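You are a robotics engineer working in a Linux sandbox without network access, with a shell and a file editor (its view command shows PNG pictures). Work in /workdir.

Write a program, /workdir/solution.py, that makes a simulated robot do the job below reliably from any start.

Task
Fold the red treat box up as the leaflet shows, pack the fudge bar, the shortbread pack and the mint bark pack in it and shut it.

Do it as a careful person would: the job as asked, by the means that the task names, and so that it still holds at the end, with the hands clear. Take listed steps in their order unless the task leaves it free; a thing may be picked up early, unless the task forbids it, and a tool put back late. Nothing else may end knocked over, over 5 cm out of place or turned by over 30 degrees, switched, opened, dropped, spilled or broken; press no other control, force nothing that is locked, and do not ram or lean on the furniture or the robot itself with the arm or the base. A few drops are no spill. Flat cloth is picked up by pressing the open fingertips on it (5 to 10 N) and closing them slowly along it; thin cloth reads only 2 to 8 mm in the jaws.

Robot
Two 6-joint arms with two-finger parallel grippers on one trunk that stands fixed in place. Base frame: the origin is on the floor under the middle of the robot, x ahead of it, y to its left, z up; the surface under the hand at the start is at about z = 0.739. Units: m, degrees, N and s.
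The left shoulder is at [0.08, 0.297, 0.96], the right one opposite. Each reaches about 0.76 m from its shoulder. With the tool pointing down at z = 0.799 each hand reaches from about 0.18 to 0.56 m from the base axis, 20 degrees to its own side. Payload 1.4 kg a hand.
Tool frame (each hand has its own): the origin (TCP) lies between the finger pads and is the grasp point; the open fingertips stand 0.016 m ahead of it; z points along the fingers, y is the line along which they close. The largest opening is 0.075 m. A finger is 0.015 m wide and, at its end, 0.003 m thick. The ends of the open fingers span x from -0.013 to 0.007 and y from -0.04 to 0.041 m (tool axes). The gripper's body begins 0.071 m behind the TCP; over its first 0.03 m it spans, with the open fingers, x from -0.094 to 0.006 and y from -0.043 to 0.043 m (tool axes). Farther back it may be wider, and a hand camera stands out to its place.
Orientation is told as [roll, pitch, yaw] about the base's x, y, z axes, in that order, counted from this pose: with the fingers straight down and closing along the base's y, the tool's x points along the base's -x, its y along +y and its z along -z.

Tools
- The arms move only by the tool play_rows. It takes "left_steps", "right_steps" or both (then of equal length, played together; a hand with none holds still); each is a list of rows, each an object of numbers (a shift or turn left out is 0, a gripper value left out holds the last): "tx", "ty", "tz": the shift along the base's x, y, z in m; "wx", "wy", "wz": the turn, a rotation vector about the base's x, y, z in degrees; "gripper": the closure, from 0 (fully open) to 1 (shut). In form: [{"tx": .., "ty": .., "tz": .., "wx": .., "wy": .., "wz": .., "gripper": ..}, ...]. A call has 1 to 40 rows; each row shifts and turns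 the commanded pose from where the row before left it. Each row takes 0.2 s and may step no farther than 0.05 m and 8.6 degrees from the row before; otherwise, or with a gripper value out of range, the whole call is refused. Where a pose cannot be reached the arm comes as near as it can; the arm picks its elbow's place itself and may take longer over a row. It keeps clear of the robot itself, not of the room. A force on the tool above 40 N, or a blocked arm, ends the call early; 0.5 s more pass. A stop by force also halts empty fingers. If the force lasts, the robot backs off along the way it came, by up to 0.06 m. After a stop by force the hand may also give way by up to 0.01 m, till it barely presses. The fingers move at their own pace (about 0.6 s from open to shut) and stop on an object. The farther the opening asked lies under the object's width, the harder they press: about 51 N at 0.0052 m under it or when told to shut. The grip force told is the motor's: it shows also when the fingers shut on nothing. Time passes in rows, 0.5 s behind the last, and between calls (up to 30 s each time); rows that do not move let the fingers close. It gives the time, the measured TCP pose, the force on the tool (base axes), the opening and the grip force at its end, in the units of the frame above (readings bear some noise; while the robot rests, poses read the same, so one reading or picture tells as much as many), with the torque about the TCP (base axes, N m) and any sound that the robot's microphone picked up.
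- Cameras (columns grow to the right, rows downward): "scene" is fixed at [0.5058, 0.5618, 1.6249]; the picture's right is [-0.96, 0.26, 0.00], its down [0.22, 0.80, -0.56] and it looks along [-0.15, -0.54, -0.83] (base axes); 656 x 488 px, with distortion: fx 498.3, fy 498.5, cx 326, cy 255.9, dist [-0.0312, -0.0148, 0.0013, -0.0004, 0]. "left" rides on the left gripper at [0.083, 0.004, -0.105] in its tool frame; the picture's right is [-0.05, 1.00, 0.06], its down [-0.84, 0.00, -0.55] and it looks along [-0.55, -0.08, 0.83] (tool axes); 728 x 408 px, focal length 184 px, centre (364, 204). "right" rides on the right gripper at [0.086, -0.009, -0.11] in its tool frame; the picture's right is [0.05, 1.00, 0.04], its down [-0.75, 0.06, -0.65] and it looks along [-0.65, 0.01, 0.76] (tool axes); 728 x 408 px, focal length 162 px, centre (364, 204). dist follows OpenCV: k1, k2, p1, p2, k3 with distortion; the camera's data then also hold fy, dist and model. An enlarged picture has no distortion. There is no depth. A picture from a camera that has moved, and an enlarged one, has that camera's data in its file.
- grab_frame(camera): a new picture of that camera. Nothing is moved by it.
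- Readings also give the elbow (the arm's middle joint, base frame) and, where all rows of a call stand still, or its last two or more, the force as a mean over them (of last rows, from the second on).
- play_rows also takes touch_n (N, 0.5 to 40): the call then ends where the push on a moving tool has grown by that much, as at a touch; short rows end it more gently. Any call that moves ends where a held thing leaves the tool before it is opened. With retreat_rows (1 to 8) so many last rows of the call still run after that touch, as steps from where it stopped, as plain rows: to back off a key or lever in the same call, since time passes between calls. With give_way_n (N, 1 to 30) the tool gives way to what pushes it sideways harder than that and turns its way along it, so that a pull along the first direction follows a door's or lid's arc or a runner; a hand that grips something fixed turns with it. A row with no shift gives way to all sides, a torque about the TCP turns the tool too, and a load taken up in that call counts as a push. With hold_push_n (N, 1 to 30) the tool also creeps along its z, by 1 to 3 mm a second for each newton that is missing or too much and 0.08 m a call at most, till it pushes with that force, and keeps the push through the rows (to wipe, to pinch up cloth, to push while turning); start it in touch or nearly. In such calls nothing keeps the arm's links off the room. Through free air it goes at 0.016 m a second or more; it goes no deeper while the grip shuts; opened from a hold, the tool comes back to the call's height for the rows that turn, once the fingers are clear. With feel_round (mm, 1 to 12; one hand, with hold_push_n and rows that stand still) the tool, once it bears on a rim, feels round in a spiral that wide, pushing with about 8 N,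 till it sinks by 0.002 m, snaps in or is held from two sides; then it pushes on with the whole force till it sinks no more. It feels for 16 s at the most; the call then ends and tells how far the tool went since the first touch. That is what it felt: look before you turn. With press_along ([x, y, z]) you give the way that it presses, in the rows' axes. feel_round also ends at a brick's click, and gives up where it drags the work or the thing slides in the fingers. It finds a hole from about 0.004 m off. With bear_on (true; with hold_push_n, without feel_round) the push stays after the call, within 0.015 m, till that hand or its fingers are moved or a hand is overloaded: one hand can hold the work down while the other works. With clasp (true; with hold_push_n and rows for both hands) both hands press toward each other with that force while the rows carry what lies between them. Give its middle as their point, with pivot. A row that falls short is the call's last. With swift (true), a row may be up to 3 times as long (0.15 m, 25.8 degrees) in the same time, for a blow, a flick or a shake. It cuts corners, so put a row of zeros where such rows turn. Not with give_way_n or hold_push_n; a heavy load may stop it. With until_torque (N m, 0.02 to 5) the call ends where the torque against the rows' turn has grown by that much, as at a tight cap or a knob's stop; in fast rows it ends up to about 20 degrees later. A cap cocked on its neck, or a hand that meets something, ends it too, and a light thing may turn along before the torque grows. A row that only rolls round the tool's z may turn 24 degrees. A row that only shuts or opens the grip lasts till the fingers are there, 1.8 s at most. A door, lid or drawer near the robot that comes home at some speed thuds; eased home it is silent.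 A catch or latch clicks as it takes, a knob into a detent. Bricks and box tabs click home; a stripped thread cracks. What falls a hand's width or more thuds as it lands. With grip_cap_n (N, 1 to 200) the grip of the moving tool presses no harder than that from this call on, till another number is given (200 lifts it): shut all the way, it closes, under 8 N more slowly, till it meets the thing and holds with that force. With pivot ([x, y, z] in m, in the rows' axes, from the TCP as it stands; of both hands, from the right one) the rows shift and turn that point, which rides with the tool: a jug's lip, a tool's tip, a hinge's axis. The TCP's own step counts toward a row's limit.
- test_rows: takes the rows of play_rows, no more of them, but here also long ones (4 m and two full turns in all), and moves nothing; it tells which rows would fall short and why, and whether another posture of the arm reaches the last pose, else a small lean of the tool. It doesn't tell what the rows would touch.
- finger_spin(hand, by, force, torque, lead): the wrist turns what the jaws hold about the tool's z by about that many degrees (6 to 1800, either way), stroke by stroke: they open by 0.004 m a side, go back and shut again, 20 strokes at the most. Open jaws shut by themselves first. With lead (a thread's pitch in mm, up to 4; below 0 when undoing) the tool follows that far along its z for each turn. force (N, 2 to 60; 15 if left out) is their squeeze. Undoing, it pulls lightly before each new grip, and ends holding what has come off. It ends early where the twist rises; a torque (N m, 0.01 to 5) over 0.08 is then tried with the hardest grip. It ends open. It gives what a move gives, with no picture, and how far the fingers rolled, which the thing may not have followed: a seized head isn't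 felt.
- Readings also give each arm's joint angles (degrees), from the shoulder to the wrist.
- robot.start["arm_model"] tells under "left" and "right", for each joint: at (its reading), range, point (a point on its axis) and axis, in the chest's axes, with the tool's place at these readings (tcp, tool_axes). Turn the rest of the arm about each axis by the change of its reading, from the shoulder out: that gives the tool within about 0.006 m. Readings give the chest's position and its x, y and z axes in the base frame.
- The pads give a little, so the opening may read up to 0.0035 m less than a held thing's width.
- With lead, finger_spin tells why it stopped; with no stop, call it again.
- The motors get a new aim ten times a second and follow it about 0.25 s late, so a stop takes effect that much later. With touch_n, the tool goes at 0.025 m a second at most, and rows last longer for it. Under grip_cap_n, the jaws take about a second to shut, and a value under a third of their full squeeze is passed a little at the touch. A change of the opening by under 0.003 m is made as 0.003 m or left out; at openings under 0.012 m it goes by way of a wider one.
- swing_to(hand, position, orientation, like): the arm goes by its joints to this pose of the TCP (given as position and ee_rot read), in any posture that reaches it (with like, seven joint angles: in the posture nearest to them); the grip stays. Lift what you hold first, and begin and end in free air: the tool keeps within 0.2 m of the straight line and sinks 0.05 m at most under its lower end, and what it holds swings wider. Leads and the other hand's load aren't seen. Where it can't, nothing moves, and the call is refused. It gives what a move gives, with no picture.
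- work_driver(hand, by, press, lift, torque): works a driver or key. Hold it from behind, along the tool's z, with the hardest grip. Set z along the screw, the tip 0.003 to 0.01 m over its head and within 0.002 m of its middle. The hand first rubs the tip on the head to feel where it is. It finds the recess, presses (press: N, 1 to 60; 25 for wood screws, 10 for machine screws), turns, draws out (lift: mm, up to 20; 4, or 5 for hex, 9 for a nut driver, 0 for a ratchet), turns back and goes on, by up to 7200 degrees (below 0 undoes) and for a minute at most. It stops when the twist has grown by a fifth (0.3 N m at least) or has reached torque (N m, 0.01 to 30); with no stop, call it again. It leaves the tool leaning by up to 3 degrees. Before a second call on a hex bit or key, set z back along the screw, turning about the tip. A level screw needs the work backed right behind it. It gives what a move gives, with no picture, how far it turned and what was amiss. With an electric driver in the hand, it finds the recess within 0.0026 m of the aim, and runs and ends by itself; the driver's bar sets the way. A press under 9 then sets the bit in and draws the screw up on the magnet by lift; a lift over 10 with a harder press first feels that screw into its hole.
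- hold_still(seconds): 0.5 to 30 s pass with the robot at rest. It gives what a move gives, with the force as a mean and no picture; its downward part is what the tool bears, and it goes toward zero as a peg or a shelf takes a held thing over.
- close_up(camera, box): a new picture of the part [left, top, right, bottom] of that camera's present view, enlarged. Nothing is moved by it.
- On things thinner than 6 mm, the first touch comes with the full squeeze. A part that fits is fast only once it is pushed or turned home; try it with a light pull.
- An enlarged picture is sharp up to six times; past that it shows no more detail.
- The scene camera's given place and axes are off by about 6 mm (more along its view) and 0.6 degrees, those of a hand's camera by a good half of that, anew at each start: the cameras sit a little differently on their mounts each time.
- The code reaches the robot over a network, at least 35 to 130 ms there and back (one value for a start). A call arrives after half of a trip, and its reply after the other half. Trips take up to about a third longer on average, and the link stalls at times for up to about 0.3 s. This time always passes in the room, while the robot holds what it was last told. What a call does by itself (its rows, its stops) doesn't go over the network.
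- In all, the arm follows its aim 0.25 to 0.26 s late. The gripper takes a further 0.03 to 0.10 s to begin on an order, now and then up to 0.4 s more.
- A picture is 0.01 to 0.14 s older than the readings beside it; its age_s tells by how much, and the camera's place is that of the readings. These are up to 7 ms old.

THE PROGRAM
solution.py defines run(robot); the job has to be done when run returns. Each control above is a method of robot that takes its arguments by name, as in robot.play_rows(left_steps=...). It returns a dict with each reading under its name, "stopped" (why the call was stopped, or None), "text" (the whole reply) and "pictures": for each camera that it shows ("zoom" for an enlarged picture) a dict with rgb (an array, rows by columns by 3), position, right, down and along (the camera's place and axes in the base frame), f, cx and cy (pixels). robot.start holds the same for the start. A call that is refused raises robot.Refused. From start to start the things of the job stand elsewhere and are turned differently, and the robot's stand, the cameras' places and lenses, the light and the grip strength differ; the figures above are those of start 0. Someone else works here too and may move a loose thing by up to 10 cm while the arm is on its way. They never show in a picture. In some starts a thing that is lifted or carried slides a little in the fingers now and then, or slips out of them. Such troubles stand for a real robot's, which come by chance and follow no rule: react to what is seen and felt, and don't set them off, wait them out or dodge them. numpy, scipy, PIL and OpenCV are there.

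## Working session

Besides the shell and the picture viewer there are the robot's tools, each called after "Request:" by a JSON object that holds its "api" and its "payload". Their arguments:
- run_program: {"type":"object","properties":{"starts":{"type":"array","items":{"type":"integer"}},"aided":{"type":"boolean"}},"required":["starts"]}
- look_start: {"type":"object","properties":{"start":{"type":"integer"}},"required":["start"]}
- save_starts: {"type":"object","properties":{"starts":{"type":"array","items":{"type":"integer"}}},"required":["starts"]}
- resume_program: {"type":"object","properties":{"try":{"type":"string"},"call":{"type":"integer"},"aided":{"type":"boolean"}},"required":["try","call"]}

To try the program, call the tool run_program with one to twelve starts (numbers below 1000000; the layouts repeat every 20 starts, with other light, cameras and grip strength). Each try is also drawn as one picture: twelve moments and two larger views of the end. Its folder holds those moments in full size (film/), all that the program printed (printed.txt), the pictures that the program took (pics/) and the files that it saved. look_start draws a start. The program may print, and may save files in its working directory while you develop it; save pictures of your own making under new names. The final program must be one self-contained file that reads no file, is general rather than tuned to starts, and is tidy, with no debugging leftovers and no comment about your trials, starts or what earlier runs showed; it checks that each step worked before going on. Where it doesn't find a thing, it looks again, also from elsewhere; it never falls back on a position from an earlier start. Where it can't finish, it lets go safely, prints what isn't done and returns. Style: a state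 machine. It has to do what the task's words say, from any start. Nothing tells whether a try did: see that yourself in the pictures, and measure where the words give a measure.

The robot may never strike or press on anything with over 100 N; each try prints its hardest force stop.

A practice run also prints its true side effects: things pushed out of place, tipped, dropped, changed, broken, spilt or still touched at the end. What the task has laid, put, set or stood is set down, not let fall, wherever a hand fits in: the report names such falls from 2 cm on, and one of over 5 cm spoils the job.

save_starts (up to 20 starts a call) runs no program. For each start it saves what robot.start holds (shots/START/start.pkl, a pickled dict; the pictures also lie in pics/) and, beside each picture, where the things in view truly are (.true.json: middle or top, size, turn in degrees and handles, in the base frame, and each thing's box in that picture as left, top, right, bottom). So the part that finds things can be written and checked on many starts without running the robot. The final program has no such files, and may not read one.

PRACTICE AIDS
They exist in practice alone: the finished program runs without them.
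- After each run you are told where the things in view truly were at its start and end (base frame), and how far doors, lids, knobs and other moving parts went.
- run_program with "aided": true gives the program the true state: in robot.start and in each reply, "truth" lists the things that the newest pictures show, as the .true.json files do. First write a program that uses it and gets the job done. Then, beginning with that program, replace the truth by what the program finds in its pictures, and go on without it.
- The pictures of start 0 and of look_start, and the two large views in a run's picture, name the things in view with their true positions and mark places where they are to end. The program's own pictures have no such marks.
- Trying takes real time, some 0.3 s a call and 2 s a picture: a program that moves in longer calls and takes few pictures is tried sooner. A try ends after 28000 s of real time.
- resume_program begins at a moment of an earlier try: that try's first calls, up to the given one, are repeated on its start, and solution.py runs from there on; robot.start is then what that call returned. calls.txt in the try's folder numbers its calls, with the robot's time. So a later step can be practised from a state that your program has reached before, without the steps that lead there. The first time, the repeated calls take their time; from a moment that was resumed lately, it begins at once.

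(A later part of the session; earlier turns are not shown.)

View /workdir/dev/check106b.png

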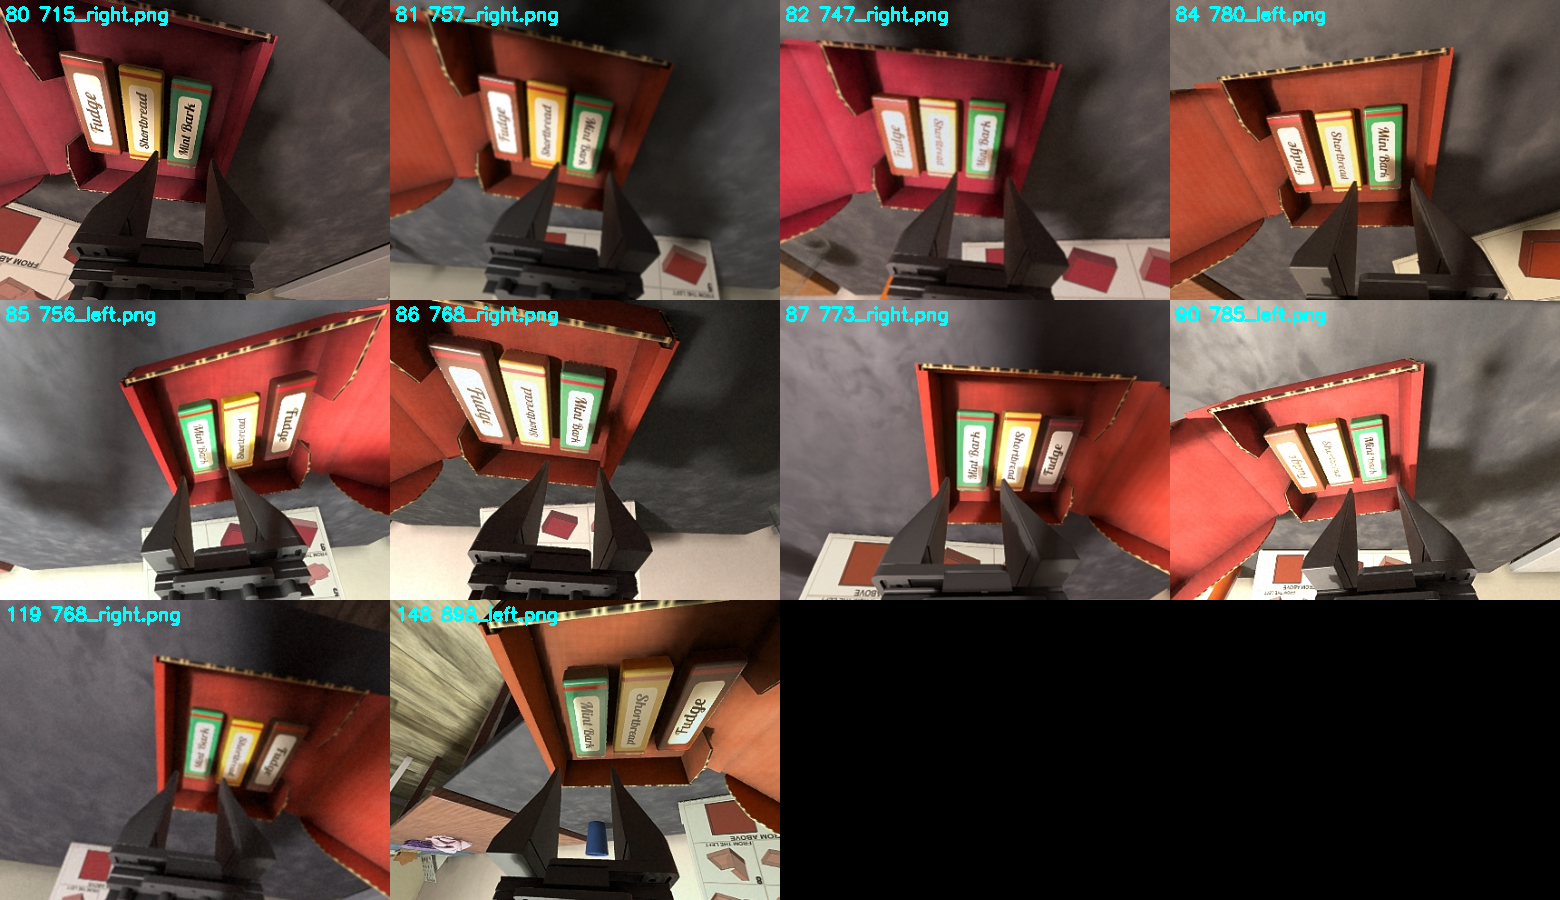

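View /workdir/runs/106_start86/film.png

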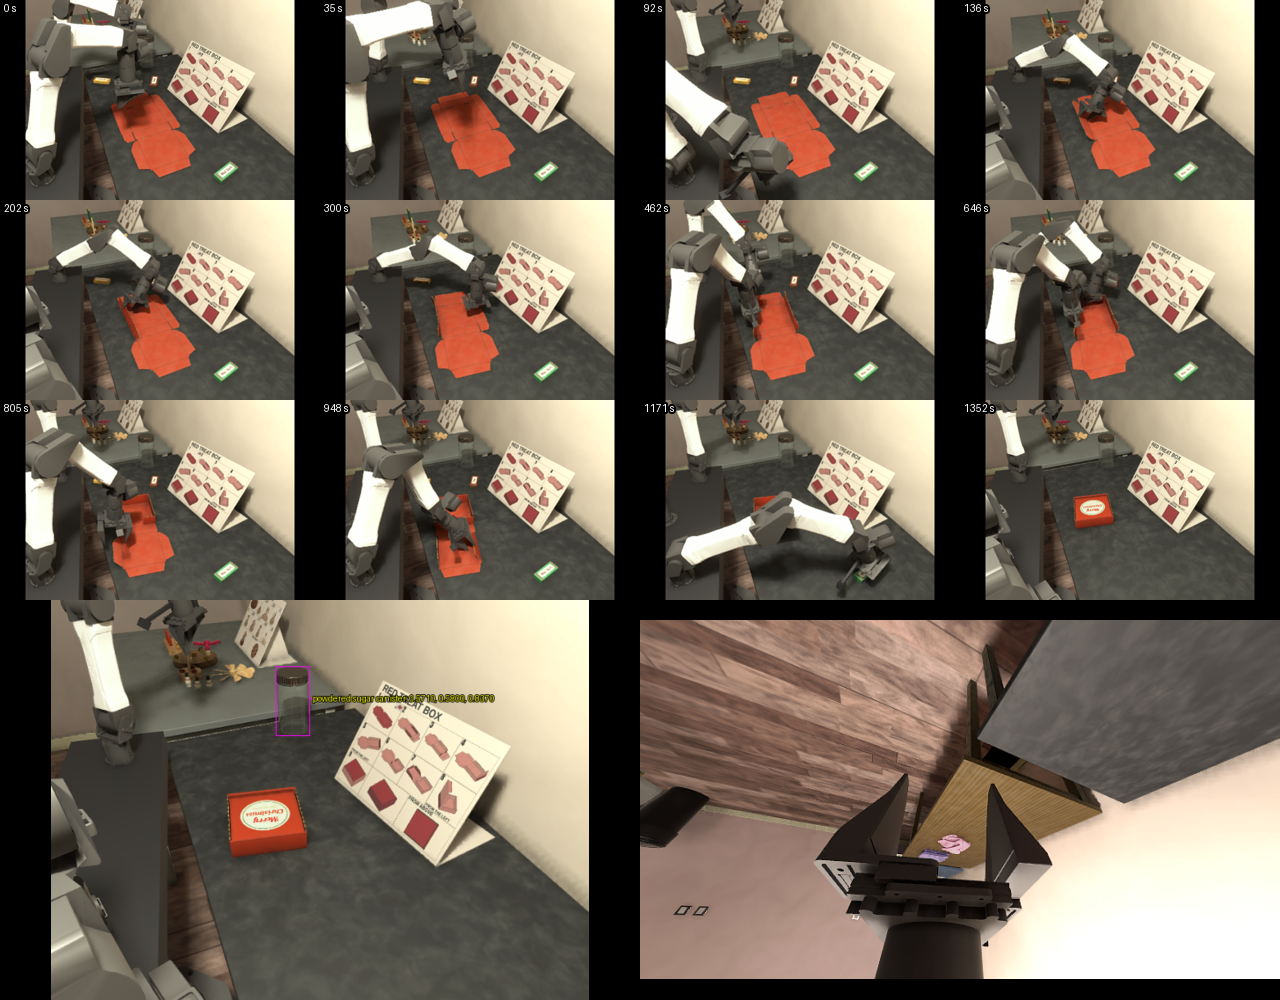

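```bash
cd /workdir; cmp solution.py runs/106_start86/solution.py && echo same-as-run; grep -n -E "#" solution.py | cut -c1-150; grep -n -i -E "\bP\(|debug|trial|run [0-9]|start [0-9]|\bopen\(|print\(" solution.py
cat > /tmp/c3.py <<'E'
import glob,cv2,numpy as np
d='runs/106_start86'
pics=sorted(glob.glob(d+'/pics/*_left.png')+glob.glob(d+'/pics/*_right.png'),key=lambda s:int(s.split('/')[-1].split('_')[0]))[-19:-3]; tiles=[]
for p in pics:
    t=cv2.resize(cv2.imread(p)[:330,110:620],(370,240)); cv2.putText(t,p.split('/')[-1],(5,20),0,0.6,(255,255,0),2); tiles.append(t)
cv2.imwrite('dev/check106c.png',np.vstack([np.hstack(tiles[i:i+4]) for i in range(0,16,4)]))
E
python3 /tmp/c3.py
```

```text
same-as-run
21:# ---- Geometry and kinematics ----
163:# ---- The box ----
165:# The blank in its own frame, in mm: u across, v from the front wall to the lid, w up.
279:# ---- Pictures ----
314:# ---- The arms ----
321:# The arm as capsules, in mm: link, two ends, radius.
366:    # Base shift and tilt, joint offsets, sag per N m, camera shift and tilt, posture-bound rest.
448:# ---- Moving ----
581:# ---- Planning ----
874:# ---- Seeing the box ----
876:# Turns steps at quarter pixels into the blurred slopes that a camera shows at half pixels.
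1188:# ---- Seeing the table and the packs ----
1356:# ---- The bench ----
1572:# ---- The steps ----
2452:# ---- The job ----
1067:        trials = np.array(list(itertools.product(*(np.arange(low, high + 1, step) for low, high in ranges.values()))))
1068:        frames = [panel_frames(self.box, {**self.angles, **dict(zip(ranges, trial))}) for trial in trials]
1070:        scores = -240 * (((trials - [self.angles[name] for name in ranges]) / np.ptp(trials, axis=0)) ** 2).sum(axis=1)
1081:        self.expect(dict(zip(ranges, trials[scores.argmax()])))
2333:        return [SetAside(self.bench, self.name, footprint(self.bench.scene))]
2463:def footprint(scene):
2511:    least = min(0.015, scene.room.clearance((footprint(scene), 0)) - 0.005)
2513:        swept = np.concatenate([apply(blend(scene.box, goal, s) @ inverse(scene.box), footprint(scene))
2523:    for goal, swept in itertools.chain([(scene.box, footprint(scene))], open_places(scene)):
2599:                print(f'Cannot {step.title}: {trouble}.')
2653:                print(f'Setback: {trouble}.')
2662:            print('Not done: the whole job.')
2664:            print(f'Not done: {"; ".join(step.title for step in self.agenda)}.')
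2666:            print('The box is folded, packed and shut.')
```

View /workdir/dev/check106c.png

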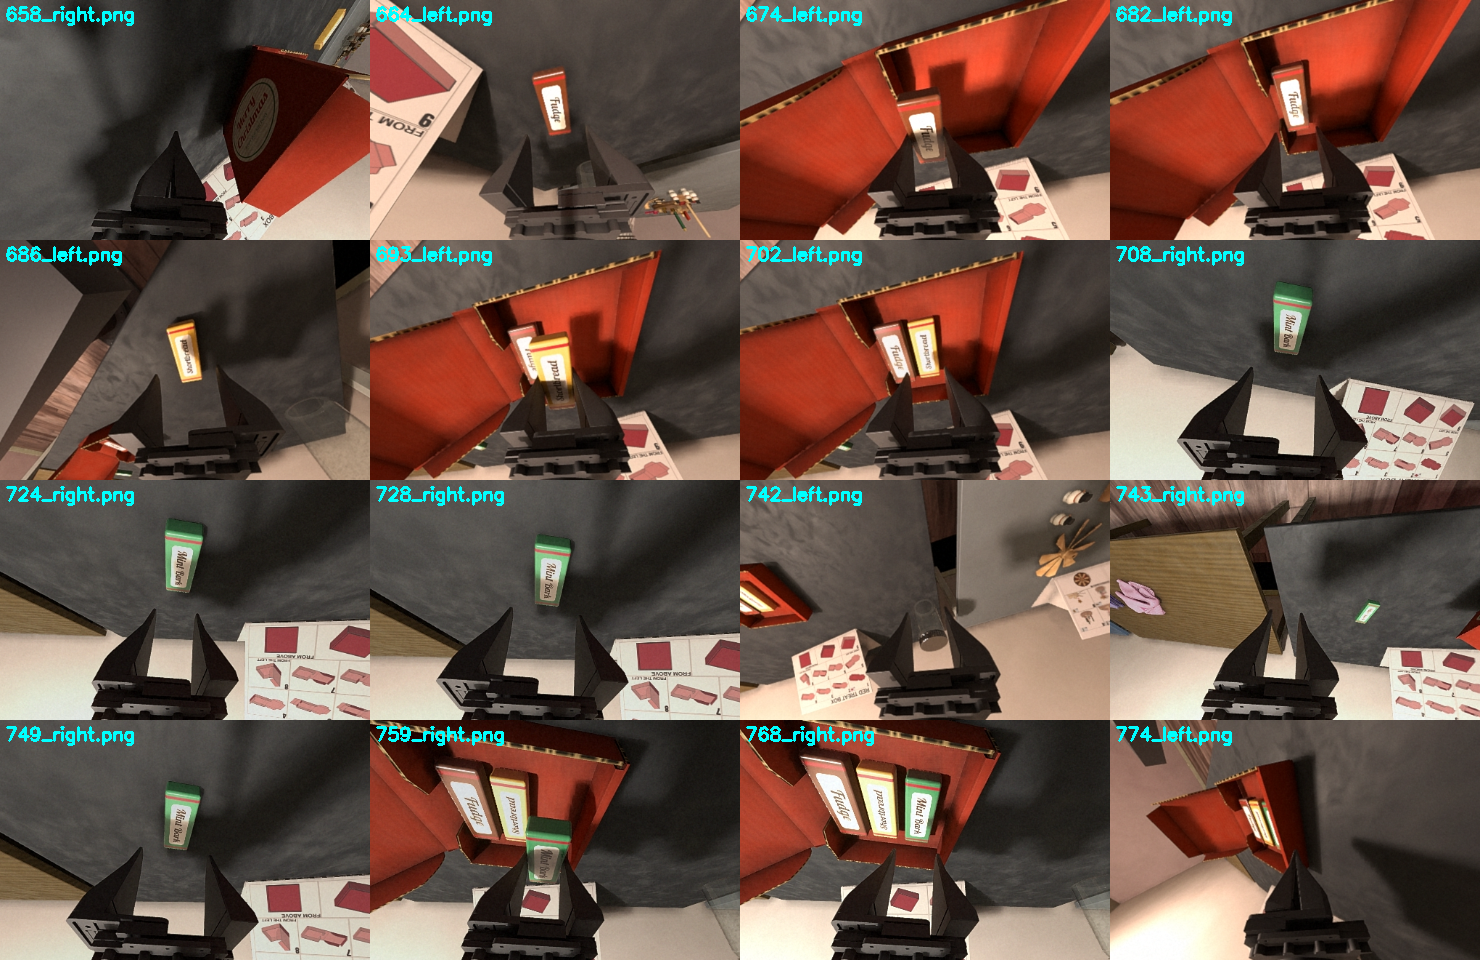

